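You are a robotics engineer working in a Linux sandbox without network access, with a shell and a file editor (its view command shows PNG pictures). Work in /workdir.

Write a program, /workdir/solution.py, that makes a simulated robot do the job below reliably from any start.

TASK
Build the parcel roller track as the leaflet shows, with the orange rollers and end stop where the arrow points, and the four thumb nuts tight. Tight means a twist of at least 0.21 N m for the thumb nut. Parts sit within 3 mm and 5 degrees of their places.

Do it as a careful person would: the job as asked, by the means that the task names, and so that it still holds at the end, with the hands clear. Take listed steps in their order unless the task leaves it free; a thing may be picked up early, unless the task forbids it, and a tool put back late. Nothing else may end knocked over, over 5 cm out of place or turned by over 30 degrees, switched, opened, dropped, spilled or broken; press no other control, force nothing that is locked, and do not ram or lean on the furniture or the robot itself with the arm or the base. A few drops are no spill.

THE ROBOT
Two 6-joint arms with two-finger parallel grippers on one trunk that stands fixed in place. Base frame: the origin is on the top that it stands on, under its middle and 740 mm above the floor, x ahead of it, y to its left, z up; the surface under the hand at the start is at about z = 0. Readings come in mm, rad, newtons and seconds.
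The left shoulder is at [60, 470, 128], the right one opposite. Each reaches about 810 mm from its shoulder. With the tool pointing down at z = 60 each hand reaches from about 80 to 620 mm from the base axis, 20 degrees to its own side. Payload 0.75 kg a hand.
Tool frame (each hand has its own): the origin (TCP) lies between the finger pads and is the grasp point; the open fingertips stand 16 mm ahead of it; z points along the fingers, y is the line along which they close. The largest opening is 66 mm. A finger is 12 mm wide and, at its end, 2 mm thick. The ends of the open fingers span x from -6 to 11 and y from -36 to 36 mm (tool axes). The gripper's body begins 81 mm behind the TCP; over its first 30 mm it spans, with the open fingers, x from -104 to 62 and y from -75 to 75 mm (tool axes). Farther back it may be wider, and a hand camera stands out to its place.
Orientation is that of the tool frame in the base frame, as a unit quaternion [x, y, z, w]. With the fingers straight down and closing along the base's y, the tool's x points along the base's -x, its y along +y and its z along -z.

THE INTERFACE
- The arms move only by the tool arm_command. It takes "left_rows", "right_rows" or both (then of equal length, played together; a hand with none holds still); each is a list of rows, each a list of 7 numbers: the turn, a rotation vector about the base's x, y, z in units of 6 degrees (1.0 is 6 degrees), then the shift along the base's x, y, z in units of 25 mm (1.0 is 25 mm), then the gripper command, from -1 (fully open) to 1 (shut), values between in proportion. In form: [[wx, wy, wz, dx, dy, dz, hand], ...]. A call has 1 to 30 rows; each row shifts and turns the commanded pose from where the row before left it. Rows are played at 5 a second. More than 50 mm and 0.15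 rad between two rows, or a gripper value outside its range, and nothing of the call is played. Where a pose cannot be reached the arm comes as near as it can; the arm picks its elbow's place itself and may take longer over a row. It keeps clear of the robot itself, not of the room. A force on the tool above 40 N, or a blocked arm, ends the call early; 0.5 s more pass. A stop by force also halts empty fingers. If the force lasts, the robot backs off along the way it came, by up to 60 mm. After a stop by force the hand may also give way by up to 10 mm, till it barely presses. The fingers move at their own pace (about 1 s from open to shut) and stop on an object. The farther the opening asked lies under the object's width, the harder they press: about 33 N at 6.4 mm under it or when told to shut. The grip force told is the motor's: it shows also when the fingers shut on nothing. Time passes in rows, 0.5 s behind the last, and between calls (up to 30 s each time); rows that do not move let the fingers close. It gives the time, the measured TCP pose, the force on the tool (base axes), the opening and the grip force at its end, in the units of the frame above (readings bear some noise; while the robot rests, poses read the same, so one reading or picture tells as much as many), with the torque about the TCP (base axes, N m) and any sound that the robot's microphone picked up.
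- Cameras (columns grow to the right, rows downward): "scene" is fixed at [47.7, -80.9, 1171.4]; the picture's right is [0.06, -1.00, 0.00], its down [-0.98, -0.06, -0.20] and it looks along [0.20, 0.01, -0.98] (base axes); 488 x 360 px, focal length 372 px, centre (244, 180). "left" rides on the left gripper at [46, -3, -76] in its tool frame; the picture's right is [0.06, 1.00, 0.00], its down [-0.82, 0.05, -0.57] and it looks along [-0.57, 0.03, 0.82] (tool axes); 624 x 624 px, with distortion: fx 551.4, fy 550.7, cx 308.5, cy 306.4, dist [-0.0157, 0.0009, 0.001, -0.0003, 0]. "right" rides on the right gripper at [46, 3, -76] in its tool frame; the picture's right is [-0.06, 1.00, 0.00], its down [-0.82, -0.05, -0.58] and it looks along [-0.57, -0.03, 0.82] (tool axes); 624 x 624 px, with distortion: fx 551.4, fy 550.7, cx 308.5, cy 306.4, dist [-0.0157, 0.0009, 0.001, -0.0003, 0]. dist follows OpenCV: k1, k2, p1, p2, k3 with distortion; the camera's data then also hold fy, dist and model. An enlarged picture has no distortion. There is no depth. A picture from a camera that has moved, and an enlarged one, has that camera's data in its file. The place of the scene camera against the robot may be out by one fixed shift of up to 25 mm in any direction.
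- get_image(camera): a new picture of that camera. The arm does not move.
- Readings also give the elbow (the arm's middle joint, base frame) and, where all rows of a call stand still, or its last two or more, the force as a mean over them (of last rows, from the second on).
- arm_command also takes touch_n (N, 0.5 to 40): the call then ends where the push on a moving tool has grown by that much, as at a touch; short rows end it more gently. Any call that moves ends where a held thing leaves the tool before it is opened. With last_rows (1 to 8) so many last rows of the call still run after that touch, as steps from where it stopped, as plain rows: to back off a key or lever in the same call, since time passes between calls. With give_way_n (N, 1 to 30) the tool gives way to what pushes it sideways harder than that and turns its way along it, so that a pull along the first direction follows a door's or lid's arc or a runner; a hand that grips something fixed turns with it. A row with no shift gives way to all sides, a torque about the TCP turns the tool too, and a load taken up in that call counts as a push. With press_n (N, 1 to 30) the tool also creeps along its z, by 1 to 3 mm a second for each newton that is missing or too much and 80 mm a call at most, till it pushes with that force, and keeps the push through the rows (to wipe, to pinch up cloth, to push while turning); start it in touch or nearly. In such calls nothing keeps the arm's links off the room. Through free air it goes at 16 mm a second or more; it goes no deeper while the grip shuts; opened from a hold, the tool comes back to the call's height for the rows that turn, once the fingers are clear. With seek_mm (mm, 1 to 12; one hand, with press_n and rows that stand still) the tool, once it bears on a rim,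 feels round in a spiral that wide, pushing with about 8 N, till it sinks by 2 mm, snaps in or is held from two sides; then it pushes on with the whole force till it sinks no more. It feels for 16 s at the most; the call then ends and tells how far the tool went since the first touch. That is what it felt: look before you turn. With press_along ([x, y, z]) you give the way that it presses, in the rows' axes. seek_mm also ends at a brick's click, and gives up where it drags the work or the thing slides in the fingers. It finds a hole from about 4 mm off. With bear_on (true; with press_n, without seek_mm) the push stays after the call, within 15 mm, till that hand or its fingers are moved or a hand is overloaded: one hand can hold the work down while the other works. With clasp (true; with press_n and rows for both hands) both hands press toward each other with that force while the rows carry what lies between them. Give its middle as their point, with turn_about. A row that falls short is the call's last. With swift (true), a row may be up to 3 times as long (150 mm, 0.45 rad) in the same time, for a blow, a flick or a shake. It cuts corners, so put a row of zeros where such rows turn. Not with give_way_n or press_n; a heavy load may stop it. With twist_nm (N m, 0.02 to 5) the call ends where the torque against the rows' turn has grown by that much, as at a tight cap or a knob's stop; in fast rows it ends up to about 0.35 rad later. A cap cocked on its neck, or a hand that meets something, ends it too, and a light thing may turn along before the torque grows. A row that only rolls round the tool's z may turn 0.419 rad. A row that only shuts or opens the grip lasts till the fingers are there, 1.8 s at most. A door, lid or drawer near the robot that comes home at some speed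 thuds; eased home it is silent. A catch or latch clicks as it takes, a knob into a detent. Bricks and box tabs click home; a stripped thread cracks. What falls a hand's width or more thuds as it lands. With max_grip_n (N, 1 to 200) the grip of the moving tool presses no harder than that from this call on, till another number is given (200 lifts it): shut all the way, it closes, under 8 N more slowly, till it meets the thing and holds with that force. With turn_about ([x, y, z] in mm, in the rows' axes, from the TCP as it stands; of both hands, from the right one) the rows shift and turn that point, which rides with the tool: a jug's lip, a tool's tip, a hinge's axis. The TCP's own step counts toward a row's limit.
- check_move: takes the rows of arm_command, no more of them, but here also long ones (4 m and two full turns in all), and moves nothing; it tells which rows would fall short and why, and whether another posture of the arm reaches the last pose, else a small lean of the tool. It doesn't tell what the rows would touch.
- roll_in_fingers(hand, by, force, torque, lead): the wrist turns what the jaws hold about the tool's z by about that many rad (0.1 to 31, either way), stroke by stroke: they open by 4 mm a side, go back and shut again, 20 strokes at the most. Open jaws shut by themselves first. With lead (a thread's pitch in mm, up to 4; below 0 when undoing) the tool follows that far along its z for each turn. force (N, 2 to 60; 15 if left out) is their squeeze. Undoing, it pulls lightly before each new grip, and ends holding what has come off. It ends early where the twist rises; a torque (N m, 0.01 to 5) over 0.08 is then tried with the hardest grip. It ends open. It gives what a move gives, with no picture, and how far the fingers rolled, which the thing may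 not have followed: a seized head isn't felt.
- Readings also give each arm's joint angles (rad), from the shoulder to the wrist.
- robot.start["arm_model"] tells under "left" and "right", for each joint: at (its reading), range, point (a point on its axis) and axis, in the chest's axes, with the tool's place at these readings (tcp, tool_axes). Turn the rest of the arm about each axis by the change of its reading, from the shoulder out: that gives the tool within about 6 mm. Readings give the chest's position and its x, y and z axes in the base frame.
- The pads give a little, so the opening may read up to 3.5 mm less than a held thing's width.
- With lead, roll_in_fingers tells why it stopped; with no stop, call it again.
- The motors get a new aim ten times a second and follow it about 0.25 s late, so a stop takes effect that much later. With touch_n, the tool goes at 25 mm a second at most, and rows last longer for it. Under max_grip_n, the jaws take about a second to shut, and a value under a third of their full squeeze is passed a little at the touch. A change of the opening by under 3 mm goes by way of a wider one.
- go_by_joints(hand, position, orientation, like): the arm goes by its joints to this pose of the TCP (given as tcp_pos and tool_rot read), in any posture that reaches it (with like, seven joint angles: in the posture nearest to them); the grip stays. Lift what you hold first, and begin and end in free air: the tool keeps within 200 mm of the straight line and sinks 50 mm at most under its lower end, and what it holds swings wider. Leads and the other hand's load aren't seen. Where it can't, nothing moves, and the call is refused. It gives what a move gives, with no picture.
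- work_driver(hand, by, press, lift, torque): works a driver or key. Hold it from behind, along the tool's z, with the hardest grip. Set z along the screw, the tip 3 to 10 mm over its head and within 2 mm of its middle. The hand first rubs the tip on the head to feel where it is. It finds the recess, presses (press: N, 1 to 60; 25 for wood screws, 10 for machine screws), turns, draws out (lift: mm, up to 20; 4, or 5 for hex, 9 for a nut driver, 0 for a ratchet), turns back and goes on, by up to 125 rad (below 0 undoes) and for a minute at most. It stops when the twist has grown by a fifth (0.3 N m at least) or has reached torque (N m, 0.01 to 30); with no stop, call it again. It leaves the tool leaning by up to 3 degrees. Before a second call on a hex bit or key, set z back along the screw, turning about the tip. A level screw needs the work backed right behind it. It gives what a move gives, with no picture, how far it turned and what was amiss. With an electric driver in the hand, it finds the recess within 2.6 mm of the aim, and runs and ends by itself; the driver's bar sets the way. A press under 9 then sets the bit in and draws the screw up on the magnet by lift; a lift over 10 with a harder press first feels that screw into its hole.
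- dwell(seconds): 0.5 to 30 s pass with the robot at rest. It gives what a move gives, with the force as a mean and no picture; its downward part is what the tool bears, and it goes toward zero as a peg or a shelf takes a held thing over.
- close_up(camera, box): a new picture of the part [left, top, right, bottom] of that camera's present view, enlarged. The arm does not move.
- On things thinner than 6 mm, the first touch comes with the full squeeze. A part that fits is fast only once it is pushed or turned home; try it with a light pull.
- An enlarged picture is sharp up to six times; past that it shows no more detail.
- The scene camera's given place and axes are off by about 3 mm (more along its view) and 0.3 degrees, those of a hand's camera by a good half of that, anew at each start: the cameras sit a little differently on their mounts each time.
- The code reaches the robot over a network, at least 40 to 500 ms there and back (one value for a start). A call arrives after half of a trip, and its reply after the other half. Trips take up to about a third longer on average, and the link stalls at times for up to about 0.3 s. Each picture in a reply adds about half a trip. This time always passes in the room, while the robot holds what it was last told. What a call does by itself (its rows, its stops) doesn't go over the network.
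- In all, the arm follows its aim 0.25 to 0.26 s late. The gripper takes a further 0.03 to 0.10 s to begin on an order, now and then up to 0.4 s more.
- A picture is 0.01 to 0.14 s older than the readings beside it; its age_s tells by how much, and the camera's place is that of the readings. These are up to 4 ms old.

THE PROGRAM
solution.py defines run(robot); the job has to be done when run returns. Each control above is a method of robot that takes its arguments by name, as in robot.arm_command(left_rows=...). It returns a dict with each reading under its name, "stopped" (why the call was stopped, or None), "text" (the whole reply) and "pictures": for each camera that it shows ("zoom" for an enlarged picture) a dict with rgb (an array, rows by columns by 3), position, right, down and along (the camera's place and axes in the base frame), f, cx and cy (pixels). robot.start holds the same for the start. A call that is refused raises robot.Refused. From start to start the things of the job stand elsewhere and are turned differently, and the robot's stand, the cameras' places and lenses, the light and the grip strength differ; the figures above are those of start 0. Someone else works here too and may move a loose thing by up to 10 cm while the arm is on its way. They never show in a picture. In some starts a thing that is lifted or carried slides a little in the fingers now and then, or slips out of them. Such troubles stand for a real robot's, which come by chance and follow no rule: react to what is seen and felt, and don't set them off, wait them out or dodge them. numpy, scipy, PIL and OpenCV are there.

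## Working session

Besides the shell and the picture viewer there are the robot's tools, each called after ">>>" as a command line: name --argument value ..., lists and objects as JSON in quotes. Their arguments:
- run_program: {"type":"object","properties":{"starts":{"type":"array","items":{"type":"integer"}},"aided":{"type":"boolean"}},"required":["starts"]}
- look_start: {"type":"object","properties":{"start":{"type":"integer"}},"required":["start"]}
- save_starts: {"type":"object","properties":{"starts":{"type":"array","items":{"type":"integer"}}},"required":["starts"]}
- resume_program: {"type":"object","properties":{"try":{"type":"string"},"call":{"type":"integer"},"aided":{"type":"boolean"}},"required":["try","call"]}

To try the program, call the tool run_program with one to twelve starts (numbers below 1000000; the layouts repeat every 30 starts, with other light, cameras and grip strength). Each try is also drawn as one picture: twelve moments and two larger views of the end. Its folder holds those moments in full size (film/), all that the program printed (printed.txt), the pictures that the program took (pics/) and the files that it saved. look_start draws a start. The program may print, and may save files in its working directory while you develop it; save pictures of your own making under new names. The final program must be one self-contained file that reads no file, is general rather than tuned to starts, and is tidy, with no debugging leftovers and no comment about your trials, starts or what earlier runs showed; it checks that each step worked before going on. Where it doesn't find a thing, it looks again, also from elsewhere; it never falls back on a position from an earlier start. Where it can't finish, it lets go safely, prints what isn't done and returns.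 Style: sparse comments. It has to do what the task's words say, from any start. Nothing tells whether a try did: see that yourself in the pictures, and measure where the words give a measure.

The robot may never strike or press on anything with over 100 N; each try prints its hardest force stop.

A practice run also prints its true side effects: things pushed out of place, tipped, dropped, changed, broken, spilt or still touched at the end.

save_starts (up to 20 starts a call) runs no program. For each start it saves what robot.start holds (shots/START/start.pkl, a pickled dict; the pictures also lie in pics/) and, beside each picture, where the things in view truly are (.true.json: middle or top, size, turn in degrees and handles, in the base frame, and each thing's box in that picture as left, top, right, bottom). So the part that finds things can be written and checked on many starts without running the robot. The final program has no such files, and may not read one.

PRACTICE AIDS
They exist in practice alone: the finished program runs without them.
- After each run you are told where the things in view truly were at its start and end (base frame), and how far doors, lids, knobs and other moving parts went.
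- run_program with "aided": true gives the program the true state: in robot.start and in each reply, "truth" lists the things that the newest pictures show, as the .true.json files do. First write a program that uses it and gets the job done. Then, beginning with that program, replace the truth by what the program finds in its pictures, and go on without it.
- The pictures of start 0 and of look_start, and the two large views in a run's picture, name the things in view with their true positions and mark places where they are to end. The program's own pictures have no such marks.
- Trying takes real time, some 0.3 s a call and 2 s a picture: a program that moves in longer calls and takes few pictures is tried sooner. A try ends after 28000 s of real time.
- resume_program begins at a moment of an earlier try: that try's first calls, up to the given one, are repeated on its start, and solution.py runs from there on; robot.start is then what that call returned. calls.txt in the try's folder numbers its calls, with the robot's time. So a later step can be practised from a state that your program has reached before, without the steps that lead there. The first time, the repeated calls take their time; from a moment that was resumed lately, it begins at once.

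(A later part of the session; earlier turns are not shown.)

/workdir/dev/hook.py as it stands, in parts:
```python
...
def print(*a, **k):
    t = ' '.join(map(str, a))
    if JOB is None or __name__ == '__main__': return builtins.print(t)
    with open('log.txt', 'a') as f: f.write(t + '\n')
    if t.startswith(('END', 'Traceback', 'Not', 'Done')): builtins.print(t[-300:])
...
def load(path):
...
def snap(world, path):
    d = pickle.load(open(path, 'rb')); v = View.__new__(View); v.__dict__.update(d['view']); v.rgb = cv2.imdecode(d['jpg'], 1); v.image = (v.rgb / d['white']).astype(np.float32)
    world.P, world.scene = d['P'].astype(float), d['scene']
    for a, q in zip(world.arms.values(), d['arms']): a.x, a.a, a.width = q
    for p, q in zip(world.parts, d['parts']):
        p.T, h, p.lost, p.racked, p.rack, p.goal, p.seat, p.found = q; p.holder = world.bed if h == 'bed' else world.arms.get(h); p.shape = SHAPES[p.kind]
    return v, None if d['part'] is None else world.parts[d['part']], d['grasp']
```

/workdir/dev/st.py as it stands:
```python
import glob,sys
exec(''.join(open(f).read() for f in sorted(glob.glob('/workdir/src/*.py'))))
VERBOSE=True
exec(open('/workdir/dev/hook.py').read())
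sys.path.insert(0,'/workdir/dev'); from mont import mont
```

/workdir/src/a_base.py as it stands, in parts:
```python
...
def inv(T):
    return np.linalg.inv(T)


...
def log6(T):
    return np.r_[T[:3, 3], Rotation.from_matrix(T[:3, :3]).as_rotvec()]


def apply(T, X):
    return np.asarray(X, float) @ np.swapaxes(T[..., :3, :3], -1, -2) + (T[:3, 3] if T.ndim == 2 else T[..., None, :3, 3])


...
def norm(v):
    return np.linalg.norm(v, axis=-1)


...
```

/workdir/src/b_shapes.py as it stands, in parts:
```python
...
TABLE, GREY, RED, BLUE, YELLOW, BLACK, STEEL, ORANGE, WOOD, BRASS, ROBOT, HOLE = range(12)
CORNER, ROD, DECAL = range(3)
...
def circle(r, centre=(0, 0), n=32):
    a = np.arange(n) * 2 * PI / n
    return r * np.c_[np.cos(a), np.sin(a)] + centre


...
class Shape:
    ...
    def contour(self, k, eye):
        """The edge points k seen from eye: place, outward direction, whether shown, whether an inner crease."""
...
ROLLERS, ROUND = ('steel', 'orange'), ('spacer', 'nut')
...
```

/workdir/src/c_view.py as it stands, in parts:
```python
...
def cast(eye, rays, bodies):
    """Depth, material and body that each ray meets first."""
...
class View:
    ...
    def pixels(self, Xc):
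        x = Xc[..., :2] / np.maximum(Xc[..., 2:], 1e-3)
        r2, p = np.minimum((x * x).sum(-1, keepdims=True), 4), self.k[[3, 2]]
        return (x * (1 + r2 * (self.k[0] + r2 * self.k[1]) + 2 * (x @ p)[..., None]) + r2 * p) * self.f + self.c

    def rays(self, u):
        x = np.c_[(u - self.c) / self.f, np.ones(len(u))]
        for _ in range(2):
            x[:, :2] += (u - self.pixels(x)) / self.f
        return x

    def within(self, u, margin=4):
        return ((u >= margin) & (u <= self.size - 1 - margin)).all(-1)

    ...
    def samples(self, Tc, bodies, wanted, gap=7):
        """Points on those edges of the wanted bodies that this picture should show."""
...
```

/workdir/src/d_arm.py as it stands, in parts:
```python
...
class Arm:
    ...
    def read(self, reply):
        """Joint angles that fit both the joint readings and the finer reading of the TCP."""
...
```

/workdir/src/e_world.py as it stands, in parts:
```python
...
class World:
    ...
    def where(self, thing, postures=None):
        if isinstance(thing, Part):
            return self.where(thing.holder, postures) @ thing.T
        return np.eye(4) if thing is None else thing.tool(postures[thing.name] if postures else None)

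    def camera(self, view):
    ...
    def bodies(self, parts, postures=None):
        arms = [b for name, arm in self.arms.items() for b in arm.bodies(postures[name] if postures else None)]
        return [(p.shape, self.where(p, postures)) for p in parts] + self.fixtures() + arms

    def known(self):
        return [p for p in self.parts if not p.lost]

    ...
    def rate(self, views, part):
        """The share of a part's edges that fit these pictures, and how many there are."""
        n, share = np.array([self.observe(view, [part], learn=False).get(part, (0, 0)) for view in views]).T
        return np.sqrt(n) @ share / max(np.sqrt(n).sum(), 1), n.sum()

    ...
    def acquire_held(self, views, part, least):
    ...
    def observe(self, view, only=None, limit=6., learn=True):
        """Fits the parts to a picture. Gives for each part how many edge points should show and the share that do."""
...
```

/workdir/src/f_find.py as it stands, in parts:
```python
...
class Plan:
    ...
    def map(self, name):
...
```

View /workdir/view/a.png

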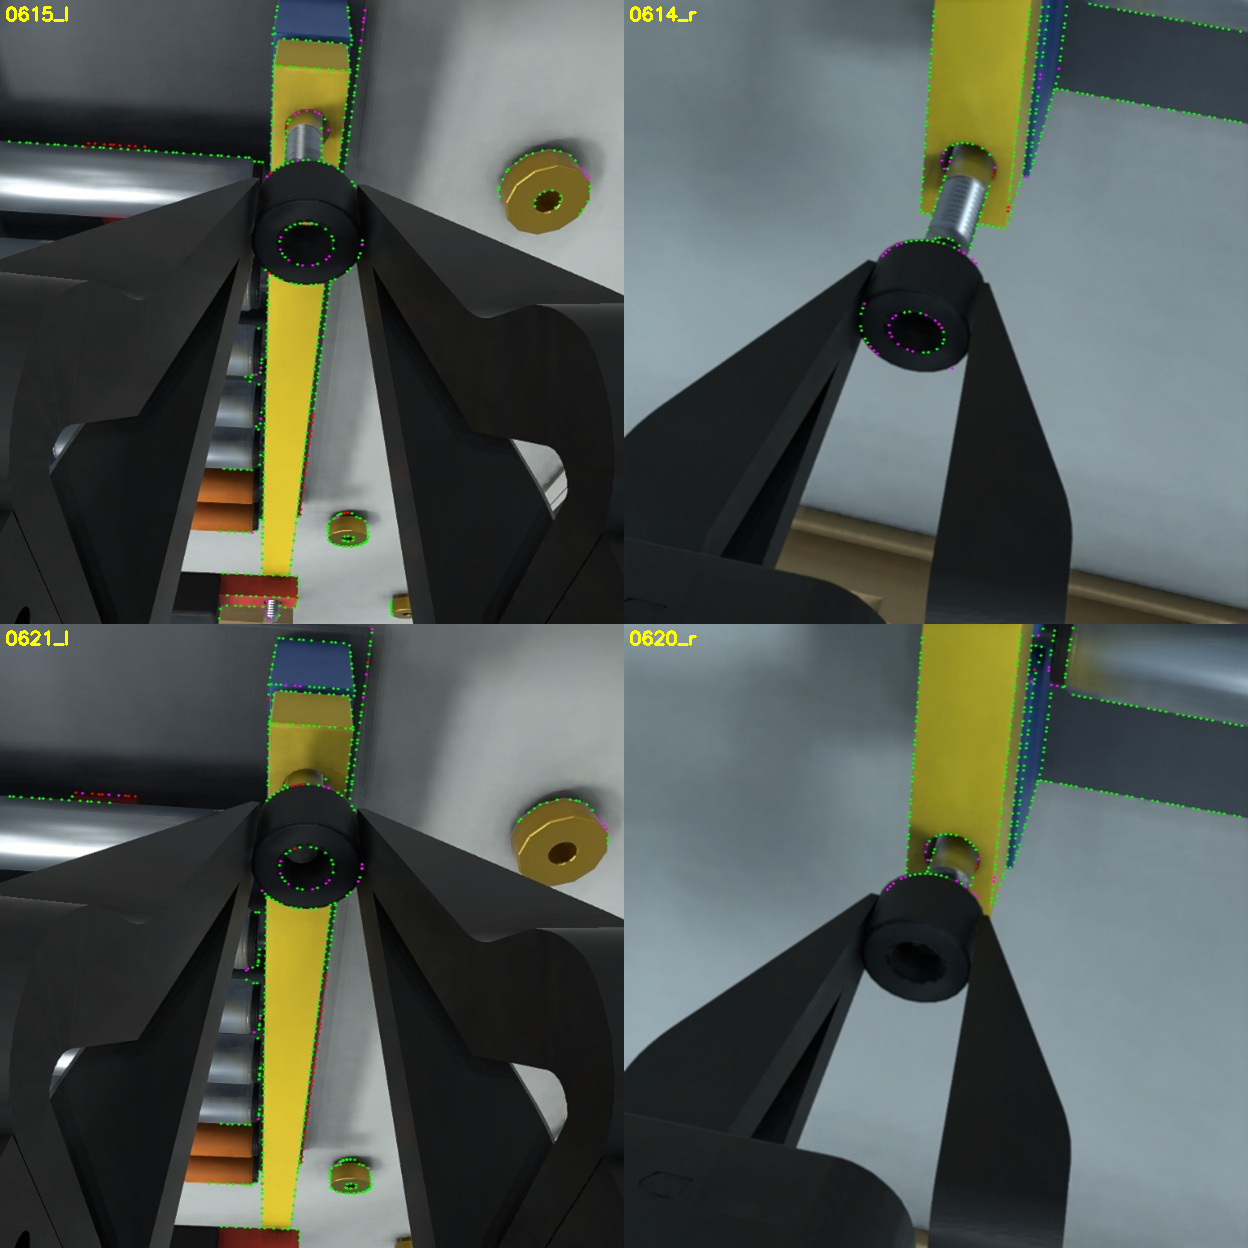

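```bash
cd /workdir; cat > dev/t23.py <<'E'
exec(open('/workdir/dev/st.py').read())
J,n=load(glob.glob('/workdir/runs/028_start9/state_*_end.pkl')[0]); w=J.world
for k in (615,614):
    v,part,grasp=snap(w,'/workdir/runs/028_start9/snap/%04d.pkl'%k)
    parts=w.known(); bodies=w.bodies(parts,v.postures); Tc=w.camera(v)[0]
    S=v.samples(Tc,bodies,[0]); m=S['inner']==STEEL
    print(k,len(S['u']),m.sum()); print(S['X'][m])
    print([(p.kind,p.T[:3,3].round(1)) for p in parts if p.kind in('spacer',)])
    shape,T=bodies[0]; M=inv(Tc)@T
    kk=np.flatnonzero((shape.E[:,13]==ROD)&(shape.X[:,0]<0)&(shape.X[:,2]>55))
    X,out,shown,crease=shape.contour(kk,inv(M)[:3,3]); u=v.pixels(apply(M,X)); ok=v.within(u)
    d,met,who=cast(Tc[:3,3],v.rays(u[ok])@Tc[:3,:3].T,bodies)
    print(np.c_[X[ok],u[ok],apply(M,X)[ok,2],d,met,who,shown[ok],crease[ok]][::4])
E
python3 dev/t23.py
```

```text
615 85 16
[[ 139.64   58.19   78.  ]
 [ 142.01   56.1    68.5 ]
 [ 142.01   56.1    73.5 ]
 [ 141.99   63.9    75.5 ]
 [ 141.99   63.9    70.5 ]
 [-141.93   56.1    56.5 ]
 [-141.93   56.1    61.5 ]
 [-141.93   56.1    64.5 ]
 [-141.93   56.1    66.5 ]
 [-141.93   56.1    69.5 ]
 [-141.93   56.1    71.5 ]
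 [-142.07   63.9    69.5 ]
 [-142.07   63.9    66.5 ]
 [-142.07   63.9    64.5 ]
 [-142.07   63.9    61.5 ]
 [-142.07   63.9    56.5 ]]
[('spacer', array([-142. ,  -60. ,   56.6])), ('spacer', array([ 2.6, -0.5, 17.5]))]
[[-141.93   56.1    55.5   285.27  124.01  124.03  122.86    4.      3.      1.      0.  ]
 [-141.93   56.1    59.5   284.5   132.49  121.19  120.27    6.      0.      1.      0.  ]
 [-141.93   56.1    63.5   283.68  141.38  118.35  117.45    6.      0.      1.      0.  ]
 [-141.93   56.1    67.5   282.83  150.7   115.51  114.63    6.      0.      1.      0.  ]
 [-141.93   56.1    71.5   281.94  160.51  112.67  111.82    6.      0.      1.      0.  ]
 [-141.93   56.1    75.5   280.99  170.82  109.83   94.68    5.     18.      1.      0.  ]
 [-142.07   63.9    72.5   319.99  164.92  112.15   94.84    5.     18.      1.      0.  ]
 [-142.07   63.9    68.5   319.94  154.96  114.99  114.35    6.      0.      1.      0.  ]
 [-142.07   63.9    64.5   319.9   145.48  117.83  117.17    6.      0.      1.      0.  ]
 [-142.07   63.9    60.5   319.86  136.46  120.67  120.      6.      0.      1.      0.  ]
 [-142.07   63.9    56.5   319.82  127.86  123.51  122.82    6.      0.      1.      0.  ]]
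614 58 30
[[-139.25   61.14   78.  ]
 [-139.64   61.81   78.  ]
 [-140.19   57.64   78.  ]
 [-139.25   58.86   78.  ]
 [-139.05   59.61   78.  ]
 [-141.37   63.85   55.5 ]
 [-141.37   63.85   56.5 ]
 [-141.37   63.85   58.5 ]
 [-141.37   63.85   60.5 ]
 [-141.37   63.85   61.5 ]
 [-141.37   63.85   63.5 ]
 [-141.37   63.85   64.5 ]
 [-141.37   63.85   66.5 ]
 [-141.37   63.85   68.5 ]
 [-141.37   63.85   69.5 ]
 [-141.37   63.85   71.5 ]
 [-141.37   63.85   74.5 ]
 [-142.63   56.15   75.5 ]
 [-142.63   56.15   74.5 ]
 [-142.63   56.15   72.5 ]
 [-142.63   56.15   70.5 ]
 [-142.63   56.15   69.5 ]
 [-142.63   56.15   67.5 ]
 [-142.63   56.15   66.5 ]
 [-142.63   56.15   64.5 ]
 [-142.63   56.15   62.5 ]
 [-142.63   56.15   61.5 ]
 [-142.63   56.15   59.5 ]
 [-142.63   56.15   56.5 ]
 [-142.63   56.15   54.5 ]]
[('spacer', array([-142. ,  -60. ,   56.6])), ('spacer', array([ 2.6, -0.5, 17.5]))]
[[-141.37   63.85   55.5   326.41  157.48  387.1   385.47    4.      3.      1.      0.  ]
 [-141.37   63.85   59.5   321.55  172.24  384.43  385.11    6.      0.      1.      0.  ]
 [-141.37   63.85   63.5   316.61  187.22  381.77  382.43    6.      0.      1.      0.  ]
 [-141.37   63.85   67.5   311.61  202.4   379.1   379.76    6.      0.      1.      0.  ]
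 [-141.37   63.85   71.5   306.54  217.8   376.43  377.09    6.      0.      1.      0.  ]
 [-141.37   63.85   75.5   301.39  233.41  373.76  374.41    6.      0.      1.      0.  ]
 [-142.63   56.15   72.5   348.8   235.52  375.69  374.65    6.      0.      1.      0.  ]
 [-142.63   56.15   68.5   353.58  219.96  378.36  377.31    6.      0.      1.      0.  ]
 [-142.63   56.15   64.5   358.3   204.63  381.02  379.97    6.      0.      1.      0.  ]
 [-142.63   56.15   60.5   362.95  189.51  383.69  382.63    6.      0.      1.      0.  ]
 [-142.63   56.15   56.5   367.54  174.59  386.36  385.29    6.      0.      1.      0.  ]]
```

```bash
cd /workdir; cat > dev/t23.py <<'E'
exec(open('/workdir/dev/st.py').read())
J,n=load(glob.glob('/workdir/runs/028_start9/state_*_end.pkl')[0]); w=J.world
out=[]
for k,box in ((615,(230,80,390,240)),(614,(250,120,410,280))):
    v,part,grasp=snap(w,'/workdir/runs/028_start9/snap/%04d.pkl'%k)
    r=w.observe(v); print({p.kind:(n,round(s,2)) for p,(n,s) in r.items()})
    S,U,res,fit=v.fit; x0,y0,x1,y1=box
    im=cv2.resize(v.rgb[y0:y1,x0:x1,::-1],None,fx=4,fy=4,interpolation=cv2.INTER_CUBIC)
    for u,a,b,nn in zip(U,res,fit,S['n']):
        q=((u-[x0,y0]+.5)*4-.5); cv2.circle(im,tuple(q.round().astype(int)),2,(0,0,255) if b==0 else (0,255,0),-1)
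        if b>0: cv2.line(im,tuple(q.round().astype(int)),tuple((q+4*a*nn).round().astype(int)),(255,0,255),1)
    out.append(im)
cv2.imwrite('view/a.png',np.hstack(out))
E
python3 dev/t23.py
```

```text
{'bed': (85, np.float64(0.2)), 'rail': (14, np.float64(1.0)), 'bar': (149, np.float64(0.85)), 'stop': (36, np.float64(0.94)), 'orange': (8, np.float64(0.88)), 'steel': (6, np.float64(0.6)), 'nut': (6, np.float64(1.0)), 'spacer': (58, np.float64(0.69))}
{'bed': (58, np.float64(0.93)), 'rail': (49, np.float64(0.94)), 'bar': (110, np.float64(0.95)), 'steel': (23, np.float64(1.0)), 'spacer': (50, np.float64(0.57))}
```

View /workdir/view/a.png

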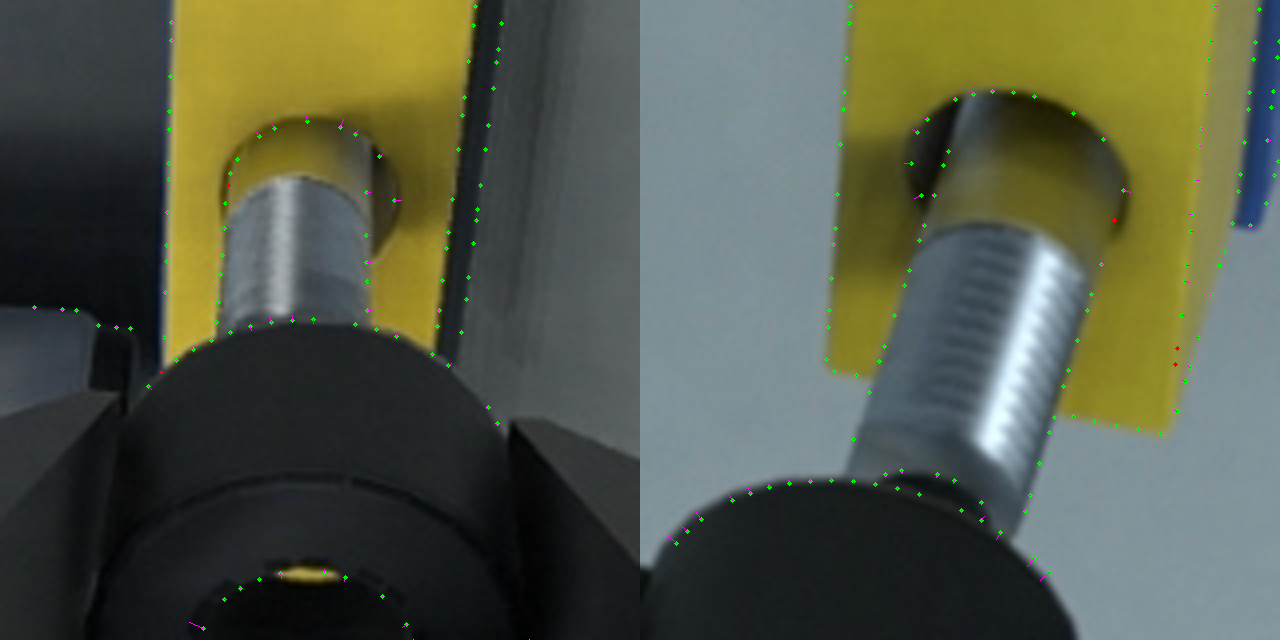

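```bash
cd /workdir; cat > dev/t24.py <<'E'
exec(open('/workdir/dev/st.py').read())
J,n=load(glob.glob('/workdir/runs/028_start11/state_*_end.pkl')[0]); w=J.world
for ks in ((56,),(64,63),(75,74),(88,87),(101,100),(113,112),(126,125),(139,138)):
    vs=[snap(w,'/workdir/runs/028_start11/snap/%04d.pkl'%k) for k in ks[::-1]][::-1]; part,grasp=vs[0][1:]; vs=[v[0] for v in vs]
    for v in vs: w.observe(v)
    s0=w.rate(vs,part)[0]; a=log6(grasp@part.T)*[1,1,1,57.3,57.3,57.3]
    ok=w.acquire_held(vs,part,.3)
    print(ks,'%.2f'%s0,a,'->',ok,'%.2f'%w.rate(vs,part)[0],log6(grasp@part.T)*[1,1,1,57.3,57.3,57.3])
E
python3 dev/t24.py; sed -n '/v56 l/,/v139 l/p' runs/028_start11/log.txt | grep -v '^   v' | cut -c1-90 | head -50
```

```text
(56,) 0.56 [-0.75 -0.6   0.9   0.05  0.89 -0.06] -> True 0.89 [-0.1  -0.66  0.7  -0.1   0.02 -0.05]
(64, 63) 0.33 [-0.76 -0.64  0.8   0.06  0.85 -0.05] -> True 0.75 [ 0.89 -0.71  0.5   0.3   0.02 -0.01]
(75, 74) 0.38 [-1.65 -0.75  1.35  0.15  1.51  0.4 ] -> True 0.77 [ 0.36 -0.65  0.61  0.25 -0.44  0.21]
(88, 87) 0.74 [-0.48 -0.65  0.57  0.02  2.03  0.06] -> True 0.80 [ 0.23 -0.72  0.73  0.3   2.    0.04]
(101, 100) 0.32 [-1.61 -0.76  1.32  0.1   1.36  0.44] -> True 0.75 [ 0.39 -0.63  0.04  0.2  -0.6   0.24]
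(113, 112) 0.35 [-1.85 -0.8   1.33  0.11  2.48  0.49] -> True 0.80 [ 0.43 -0.82  0.87  0.3   0.43  0.13]
(126, 125) 0.73 [-0.71 -0.71  0.59 -0.04  3.15  0.04] -> True 0.76 [-0.44 -0.63  0.07  0.15  3.16  0.1 ]
(139, 138) 0.44 [-0.79 -0.58 -0.6  -0.16  3.73  0.21] -> True 0.76 [-0.46 -0.65  0.04 -0.07  2.98  0.04]
      g60 z116.4 e[ 0.47  0.52 -1.04] r[-0.02 -0.05 -0.11] f[ 5. -8. -1.]
      g62 z109.4 e[0.34 0.5  0.05] r[ 0.16  0.03 -0.09] f[ 1. -0. -0.]
      g65 z106.0 e[ 0.2  -0.02  1.33] r[-0.13  0.12 -0.02] f[ 4. -7. -1.]
      g66 z103.0 e[ 0.41  0.3  -0.66] r[-0.08 -0.14  0.12] f[ 1. -0.  2.]
      g67 z103.0 e[ 0.15  0.55 -2.54] r[ 0.39  0.17 -0.05] f[-2.  4. -2.]
      g68 z103.0 e[-0.2   0.41 -2.11] r[ 0.33  0.26 -0.05] f[ 2. -3. -3.]
      g69 z103.0 e[ 0.11  0.33 -1.71] r[0.31 0.17 0.07] f[ 2. -3. -3.]
      g70 z103.0 e[ 0.51 -0.27  0.54] r[-0.02 -0.08  0.06] f[ 5. -7. -1.]
      g71 z103.0 e[ 0.48 -0.07  0.11] r[-0.2 -0.2  0.1] f[ 5. -7. -2.]
      g72 z103.0 e[-0.14  0.77  0.48] r[ 0.04 -0.01  0.08] f[-3.  4. -2.]
      g73 z93.5 e[0.32 0.63 3.2 ] r[-0.28 -0.16  0.2 ] f[-1.  2.  6.]
      g76 z112.6 e[ 0.5  -0.39  0.63] r[-0.06 -0.16  0.11] f[ 0. -1. -4.]
      g77 z109.0 e[ 0.08  0.52 -1.31] r[ 0.05 -0.01 -0.13] f[ 2. -4. -1.]
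      g80 z105.4 e[-0.91  0.03  1.62] r[-0.11  0.16 -0.17] f[ 5. -7. -1.]
      g81 z105.4 e[ 0.25  0.11 -0.49] r[-0.18 -0.03  0.38] f[ 0. -1. -1.]
      g82 z105.4 e[-0.45  1.26 -1.95] r[0.29 0.14 0.2 ] f[-4.  6. -2.]
      g83 z102.4 e[-0.64  0.62 -1.61] r[ 0.19 -0.03 -0.08] f[ 1. -2.  0.]
      g84 z102.4 e[-1.12  0.69 -0.19] r[ 0.19  0.14 -0.16] f[-1.  2. -2.]
      g85 z102.4 e[-0.11  0.17  0.31] r[-0.06  0.08 -0.07] f[-2.  4. -2.]
      g86 z92.9 e[ 1.28 -1.42  7.99] r[-0.55 -0.34 -0.17] f[-0.  1. 10.]
      g89 z112.8 e[-0.3  -0.45  0.5 ] r[-0.13 -0.21 -0.13] f[ 0. -1. -4.]
      g90 z109.8 e[-0.03 -0.57 -0.13] r[-0.12  0.13 -0.15] f[ 4. -6. -1.]
      g93 z106.3 e[-1.05 -0.35  1.08] r[-0.05  0.07 -0.  ] f[ 4. -7. -1.]
      g94 z106.3 e[ 0.11 -0.71 -0.33] r[-0.11 -0.21 -0.13] f[-0. -0. -1.]
      g95 z103.3 e[-0.24 -0.33 -2.  ] r[0.11 0.16 0.11] f[1. 0. 1.]
      g96 z103.3 e[-0.34  0.84 -0.11] r[ 0.05 -0.02  0.03] f[ 5. -7. -1.]
      g97 z103.3 e[-0.88  1.41  0.29] r[0.22 0.12 0.  ] f[-0.  2. -1.]
      g98 z103.3 e[ 0.3  -0.57  0.39] r[0.06 0.09 0.  ] f[-4.  5. -2.]
      g99 z93.8 e[-0.19  0.2   0.48] r[-0.07  0.05  0.26] f[-2.  1.  1.]
      g102 z116.5 e[-1.18  0.47  0.47] r[ 0.11 -0.11 -0.05] f[ 0. -1. -5.]
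      g103 z110.5 e[-1.84 -0.43 -0.75] r[-0.09  0.24 -0.09] f[-3.  4. -2.]
      g104 z110.5 e[-0.15  0.09 -2.15] r[ 0.24 -0.02 -0.03] f[-3.  6. -2.]
      g107 z105.9 e[-0.11 -0.62  0.56] r[ 0.13 -0.05 -0.04] f[ 4. -7. -2.]
      g108 z102.9 e[-0.84 -0.93  1.22] r[-0.19 -0.   -0.4 ] f[ 4. -6. -0.]
      g109 z102.9 e[-0.05  0.14 -4.13] r[0.43 0.17 0.09] f[-0.  2. -2.]
      g110 z102.9 e[-0.02  0.06 -0.15] r[0.06 0.01 0.12] f[ 5. -7. -2.]
      g111 z93.4 e[-0.35  0.51 -0.01] r[0.22 0.14 0.28] f[ 0. -0. -1.]
      g114 z115.8 e[-0.44 -0.71  0.27] r[0.08 0.07 0.02] f[ 1. -3. -3.]
      g115 z109.1 e[ 0.32 -0.17 -1.21] r[ 0.12 -0.13  0.12] f[ 3. -7. -2.]
      g118 z105.5 e[-0.35  0.57  1.26] r[-0.07  0.09  0.1 ] f[ 3. -5. -1.]
      g119 z102.5 e[-0.18  0.6   0.  ] r[-0.15 -0.08 -0.13] f[ 1. -1.  1.]
      g120 z102.5 e[-0.1   0.36 -0.93] r[ 0.26  0.03 -0.19] f[-4.  5. -3.]
      g121 z102.5 e[-0.77  0.86 -1.42] r[0.18 0.1  0.25] f[ 5. -6. -1.]
      g122 z102.5 e[-0.8   0.08 -0.06] r[ 0.04  0.04 -0.27] f[-3.  5. -2.]
      g123 z102.5 e[-0.32  0.11  0.06] r[0.13 0.08 0.04] f[-2.  4. -3.]
      g124 z93.0 e[ 1.17 -2.2   7.92] r[-0.63 -0.36  0.13] f[-0.  0. 13.]
      g127 z112.8 e[-0.75 -1.35  0.96] r[-0.07 -0.04 -0.29] f[-0. -0. -4.]
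      g128 z109.7 e[-0.74  0.23 -1.97] r[0.21 0.28 0.09] f[ 4. -6. -2.]
      g131 z106.3 e[-1.04 -0.36 -1.1 ] r[-0.1   0.01  0.  ] f[ 4. -7. -2.]
      g132 z106.3 e[-0.99  0.44 -1.4 ] r[ 0.03  0.07 -0.04] f[-2.  3. -1.]
```

```bash
cd /workdir; cat > dev/dims.py <<'E'
exec(open('/workdir/dev/st.py').read())
import collections
runs=sys.argv[1].split(','); kinds=sys.argv[2].split(',')
G=collections.defaultdict(list)
for run in runs:
  J,n=load(glob.glob('/workdir/runs/%s/state_*_end.pkl'%run)[0]); w=J.world
  for f in sorted(glob.glob('/workdir/runs/%s/snap/*.pkl'%run)):
    v,part,grasp=snap(w,f)
    if v.camera=='scene': continue
    res=w.observe(v)
    if not res: continue
    S,U,r,fit=v.fit; parts=w.known(); Tc=w.camera(v)[0]
    for p,(n,s) in res.items():
        if p.kind not in kinds or s<.4: continue
        k=np.flatnonzero(S['body']==parts.index(p)); X=S['X'][k]; M=inv(Tc)@w.where(p,v.postures); sc=v.f[0]/S['z'][k]
        if sc.mean()<2.5: continue
        d=(((U[k]-v.pixels(apply(M,X)))*S['n'][k]).sum(1)+r[k])/sc
        for x,dd,ff,m,o in zip(X,d,fit[k],S['inner'][k],S['outer'][k]):
            if p.kind in ROUND: key=('r%.0f'%norm(x[:2]),'z%.0f'%(round(x[2]/2.5)*2.5))
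            elif p.kind in ROLLERS: key=('x%.0f'%(abs(x[0]) if min(abs(abs(x[0])-np.array([46,49,66])))<.7 else -1),'r%.0f'%norm(x[1:]))
            else:
                ax=abs(x); lab=lambda v,c:next(('%g'%q for q in c if abs(v-q)<1.1),'-')
                if m==HOLE: key=('hole',)
                elif p.kind=='stop': key=(lab(ax[0],(74,29)),lab(ax[1],(9,12)),lab(x[2],(0,12,23)))
                elif p.kind=='bed': key=(lab(ax[0],(160,)),lab(ax[1],(75,)),lab(x[2],(0,10,78)))
                else: key=(lab(ax[0],(156,)),lab(ax[1],(8.5,)),lab(x[2],(0,16,19.7,28.2,30)))
            G[(p.kind,int(m),'crease' if m==o else 'sil')+key].append(dd if ff>0 else np.nan)
for key in sorted(G):
    a=np.array(G[key]); b=a[np.isfinite(a)]
    if len(a)>60 and len(b): print(*key,'n',len(a),'found %.2f med %.2f iqr %.2f'%(len(b)/len(a),np.median(b),np.subtract(*np.percentile(b,[75,25]))))
E
time python3 dev/dims.py 028_start9 spacer,nut,stop,bar,rail,bed,steel,orange
```

```text
bar 4 crease - 8.5 16 n 1841 found 0.93 med 0.02 iqr 0.13
bar 4 crease 156 - 16 n 171 found 0.99 med 0.03 iqr 0.19
bar 4 sil - 8.5 0 n 1769 found 0.93 med -0.01 iqr 0.09
bar 4 sil - 8.5 16 n 5339 found 1.00 med -0.01 iqr 0.07
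bar 4 sil 156 - 0 n 162 found 1.00 med -0.07 iqr 0.10
bar 4 sil 156 - 16 n 154 found 0.99 med 0.01 iqr 0.10
bar 4 sil 156 8.5 - n 291 found 0.96 med -0.01 iqr 0.12
bar 4 sil 156 8.5 16 n 69 found 0.99 med -0.04 iqr 0.08
bar 11 sil hole n 381 found 1.00 med 0.06 iqr 0.19
bed 1 crease - 75 10 n 202 found 1.00 med 0.20 iqr 0.30
bed 1 crease 160 - 10 n 268 found 1.00 med -0.07 iqr 0.20
bed 1 sil - 75 10 n 923 found 0.98 med -0.07 iqr 0.12
bed 1 sil 160 - 10 n 1113 found 1.00 med 0.06 iqr 0.10
bed 2 sil - - 10 n 2711 found 0.99 med -0.04 iqr 0.11
bed 6 crease - - 78 n 170 found 0.93 med -0.07 iqr 0.19
bed 6 sil - - - n 1171 found 0.96 med 0.05 iqr 0.24
bed 6 sil - - 78 n 111 found 0.90 med 0.01 iqr 0.28
nut 9 sil r13 z15 n 145 found 0.98 med 0.01 iqr 0.14
nut 9 sil r13 z5 n 64 found 0.97 med 0.23 iqr 0.22
nut 9 sil r14 z12 n 74 found 1.00 med -0.33 iqr 0.34
nut 9 sil r14 z15 n 715 found 0.96 med -0.02 iqr 0.19
nut 9 sil r14 z5 n 726 found 0.77 med -0.00 iqr 0.37
nut 9 sil r14 z8 n 68 found 0.91 med -0.40 iqr 0.62
nut 9 sil r8 z0 n 92 found 0.92 med 0.08 iqr 0.32
nut 11 sil r4 z15 n 499 found 1.00 med 0.05 iqr 0.22
orange 5 sil x49 r9 n 356 found 0.89 med -0.16 iqr 0.36
orange 6 sil x-1 r3 n 128 found 0.98 med -0.02 iqr 0.22
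orange 6 sil x66 r3 n 125 found 0.97 med -0.04 iqr 0.25
orange 7 sil x-1 r10 n 2821 found 0.99 med 0.02 iqr 0.11
orange 7 sil x46 r10 n 468 found 0.96 med -0.01 iqr 0.15
rail 3 crease - - 28.2 n 1163 found 0.89 med -0.03 iqr 0.12
rail 3 crease - - 30 n 1594 found 0.96 med -0.01 iqr 0.27
rail 3 crease - 8.5 - n 138 found 0.91 med -0.02 iqr 0.13
rail 3 crease - 8.5 19.7 n 128 found 0.98 med 0.01 iqr 0.46
rail 3 crease - 8.5 28.2 n 403 found 0.78 med -0.02 iqr 0.14
rail 3 crease - 8.5 30 n 2129 found 0.84 med -0.03 iqr 0.13
rail 3 crease 156 - 30 n 117 found 1.00 med -0.07 iqr 0.21
rail 3 sil - - 28.2 n 65 found 1.00 med -0.00 iqr 0.06
rail 3 sil - - 30 n 64 found 1.00 med 0.09 iqr 0.24
rail 3 sil - 8.5 - n 614 found 0.98 med -0.08 iqr 0.18
rail 3 sil - 8.5 0 n 1554 found 0.95 med -0.03 iqr 0.16
rail 3 sil - 8.5 19.7 n 143 found 0.98 med -0.14 iqr 0.24
rail 3 sil - 8.5 28.2 n 458 found 0.98 med -0.04 iqr 0.12
rail 3 sil - 8.5 30 n 2717 found 0.96 med -0.02 iqr 0.08
rail 3 sil 156 - 0 n 125 found 0.99 med -0.01 iqr 0.13
rail 3 sil 156 - 30 n 76 found 0.92 med 0.01 iqr 0.22
rail 3 sil 156 8.5 - n 496 found 0.99 med -0.01 iqr 0.13
rail 3 sil 156 8.5 0 n 102 found 1.00 med -0.04 iqr 0.16
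rail 3 sil 156 8.5 30 n 111 found 0.96 med 0.02 iqr 0.15
rail 11 sil hole n 104 found 0.97 med -0.07 iqr 0.18
spacer 5 sil r9 z0 n 588 found 0.96 med 0.03 iqr 0.13
spacer 5 sil r9 z12 n 501 found 1.00 med 0.02 iqr 0.07
spacer 11 sil r5 z12 n 575 found 1.00 med 0.01 iqr 0.22
steel 5 sil x-1 r9 n 108 found 0.96 med -0.20 iqr 0.32
steel 5 sil x49 r9 n 989 found 0.97 med -0.19 iqr 0.35
steel 6 sil x-1 r10 n 6966 found 0.91 med 0.01 iqr 0.08
steel 6 sil x-1 r3 n 222 found 0.96 med -0.01 iqr 0.15
steel 6 sil x46 r10 n 997 found 0.97 med -0.01 iqr 0.16
steel 6 sil x46 r9 n 170 found 0.99 med 0.01 iqr 0.10
steel 6 sil x66 r3 n 224 found 1.00 med -0.03 iqr 0.20
stop 2 crease - 9 12 n 309 found 0.98 med 0.15 iqr 0.26
stop 2 crease 74 - 12 n 76 found 0.96 med -0.02 iqr 0.09
stop 2 sil - 9 0 n 317 found 0.97 med -0.09 iqr 0.10
stop 2 sil - 9 12 n 468 found 0.99 med -0.07 iqr 0.10
stop 2 sil 74 - 0 n 82 found 1.00 med -0.11 iqr 0.12
stop 2 sil 74 - 12 n 85 found 1.00 med -0.07 iqr 0.09
stop 2 sil 74 9 - n 88 found 1.00 med -0.06 iqr 0.14
stop 5 sil - 12 - n 326 found 0.95 med -0.07 iqr 0.09
stop 5 sil 29 - - n 82 found 1.00 med -0.08 iqr 0.20
stop 11 sil hole n 176 found 0.96 med 0.01 iqr 0.20
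real	0m37.824s
user	0m35.274s
sys	0m0.434s
```

```bash
cd /workdir; grep -E "^   v.* (nut|spacer) .*slid" runs/028_start9/log.txt | cut -c1-140 | sed -n '1,6p;30,60p'; cat > dev/zoom.py <<'E'
exec(open('/workdir/dev/st.py').read())
run=sys.argv[1]
J,n=load(glob.glob('/workdir/runs/%s/state_*_end.pkl'%run)[0]); w=J.world
out=[]
for k in map(int,sys.argv[3:]):
    v,part,grasp=snap(w,'/workdir/runs/%s/snap/%04d.pkl'%(run,k))
    r=w.observe(v); print(k,{p.kind:(n,round(s,2)) for p,(n,s) in r.items()})
    S,U,res,fit=v.fit; u=v.pixels(apply(inv(w.camera(v)[0])@w.where(part,v.postures),part.shape.skin)); c=(u.min(0)+u.max(0))/2; h=int(np.ptp(u,axis=0).max()*.68); x0,y0=(c-h).astype(int); s=300/h
    im=cv2.warpAffine(v.rgb[:,:,::-1].copy(),np.array([[s,0,-s*x0],[0,s,-s*y0]]),(600,600),flags=cv2.INTER_CUBIC)
    im=(255*(im/255.)**.65).astype(np.uint8)
    for u,a,b,nn in zip(U,res,fit,S['n']):
        q=(u-[x0,y0])*s; cv2.circle(im,tuple(q.round().astype(int)),2,(0,0,255) if b==0 else (0,255,0),-1)
        if b>0: cv2.line(im,tuple(q.round().astype(int)),tuple((q+s*a*nn).round().astype(int)),(255,0,255),1)
    out.append(im)
c=int(sys.argv[2]); out+=[out[0]*0]*(-len(out)%c)
cv2.imwrite('view/a.png',np.vstack([np.hstack(out[i:i+c]) for i in range(0,len(out),c)]))
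E
```

```text
   v571 r sh0.76 bed(305.4 9.4 -88.01) spacer 53:1.00 slid[-1.17 -0.39  0.07  0.18 -0.12 -0.03] sd[0.82 0.38 0.56 0.65 0.8  0.18] low:
   v577 r sh0.69 bed(305.3 9.4 -87.96) spacer 54:0.96 slid[-1.4  -0.4   0.03  0.2   0.01 -0.03] sd[0.77 0.22 0.58 0.63 0.89 0.2 ] low:
   v576 l sh0.74 bed(305.4 9.4 -87.98) spacer 56:0.62 slid[-1.44 -0.37  0.05  0.16  0.05 -0.03] sd[0.27 0.19 0.2  0.62 0.78 0.18] low:
   v589 r sh0.75 bed(305.3 9.4 -87.95) spacer 55:0.94 slid[-1.36 -0.41  0.    0.19  0.07 -0.03] sd[0.8  0.21 0.57 0.63 1.1  0.19] low:rai0.4
   v588 l sh0.76 bed(305.6 9.1 -87.95) spacer 54:0.82 slid[-1.34 -0.39 -0.02  0.13  0.06 -0.03] sd[0.23 0.18 0.18 0.62 0.91 0.18] low:
   v609 l sh0.58 bed(305.3 9.2 -87.94) spacer 55:0.89 slid[ 0.39 -0.51  1.98  0.05 -0.37 -0.21] sd[0.87 0.75 0.8  0.68 0.96 0.23] low:
   v699 r sh0.73 bed(305.4 9.9 -88.05) spacer 24:0.50 slid[ 0.19 -0.6   2.32 -0.38 -0.16 -0.21] sd[0.29 0.24 0.26 0.7  1.14 0.19] low:
   v719 r sh0.59 bed(305.4 9.5 -88.03) nut 94:0.59 slid[-0.69 -0.49  0.61  0.15  0.08 -0.08] sd[0.67 0.36 0.91 0.71 1.02 1.77] low:rai0.25 s
   v727 r sh0.71 bed(305.4 9.5 -88.06) nut 87:0.55 slid[-0.67 -0.48  0.82  0.13 -0.03  0.26] sd[0.71 0.3  0.89 0.72 1.2  2.18] low:
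   v726 l sh0.76 bed(305.4 9.5 -87.99) nut 25:0.54 slid[-0.67 -0.46  0.81  0.14 -0.06  0.22] sd[0.39 0.29 0.33 0.72 1.17 2.09] low:
   v822 r sh0.64 bed(305.1 9.1 -88.01) nut 73:0.91 slid[ 2.71 -0.2   0.48  0.01  0.15 -0.57] sd[1.11 0.7  0.83 0.7  1.01 1.7 ] low:
   v827 r sh0.72 bed(306.2 9.2 -87.88) nut 73:0.54 slid[ 2.76 -0.17  0.49  0.03  0.06 -0.9 ] sd[0.64 0.3  0.86 0.72 1.21 2.21] low:
   v826 l sh0.68 bed(306.2 9.2 -87.88) nut 42:0.83 slid[ 2.99 -0.16  0.16  0.04  0.06 -0.81] sd[0.35 0.29 0.28 0.69 1.1  2.11] low:bed0.26 o
   v830 r sh0.73 bed(306.2 9.3 -87.86) nut 73:0.56 slid[ 2.94 -0.16  0.31  0.06 -0.14 -1.2 ] sd[0.57 0.27 0.73 0.71 1.28 2.42] low:
   v829 l sh0.65 bed(306.2 9.2 -87.86) nut 42:0.79 slid[ 3.17 -0.15 -0.02  0.07 -0.08 -1.12] sd[0.34 0.26 0.28 0.69 1.17 2.31] low:bed0.24 o
   v919 l sh0.62 bed(305.5 8.9 -88.02) nut 93:0.82 slid[-0.5  -0.5   0.43  0.01  0.13 -0.08] sd[0.85 0.56 0.78 0.7  1.01 1.56] low:
   v925 l sh0.68 bed(305.4 8.8 -88.05) nut 85:0.72 slid[-0.74 -0.54  0.65  0.03  0.02 -0.22] sd[0.54 0.31 0.76 0.71 1.14 1.88] low:
   v924 r sh0.75 bed(305.4 8.8 -88.08) nut 71:0.75 slid[-0.39 -0.53 -0.    0.08 -0.07 -0.28] sd[0.41 0.25 0.3  0.66 0.88 1.83] low:
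   v934 l sh0.70 bed(305.2 8.8 -88.12) nut 85:0.75 slid[ 0.14 -0.54  0.53  0.07 -0.15  0.23] sd[0.51 0.29 0.67 0.67 1.1  2.04] low:
   v933 r sh0.73 bed(305.1 8.8 -88.14) nut 69:0.63 slid[ 0.6  -0.52 -0.33  0.11 -0.44  0.09] sd[0.41 0.24 0.29 0.63 0.85 1.97] low:
```

```bash
cd /workdir; python3 dev/zoom.py 028_start9 2 727 925 615 614
```

```text
727 {'bed': (12, np.float64(1.0)), 'rail': (62, np.float64(0.62)), 'bar': (104, np.float64(0.96)), 'stop': (71, np.float64(0.8)), 'orange': (44, np.float64(0.73)), 'nut': (87, np.float64(0.55))}
925 {'bed': (16, np.float64(1.0)), 'rail': (51, np.float64(0.53)), 'bar': (62, np.float64(0.95)), 'steel': (61, np.float64(0.75)), 'nut': (85, np.float64(0.76)), 'spacer': (15, np.float64(0.66))}
615 {'bed': (85, np.float64(0.2)), 'rail': (14, np.float64(1.0)), 'bar': (149, np.float64(0.85)), 'stop': (36, np.float64(0.94)), 'orange': (8, np.float64(0.88)), 'steel': (6, np.float64(0.6)), 'nut': (6, np.float64(1.0)), 'spacer': (58, np.float64(0.69))}
614 {'bed': (58, np.float64(0.93)), 'rail': (49, np.float64(0.94)), 'bar': (110, np.float64(0.95)), 'steel': (23, np.float64(1.0)), 'spacer': (50, np.float64(0.57))}
```

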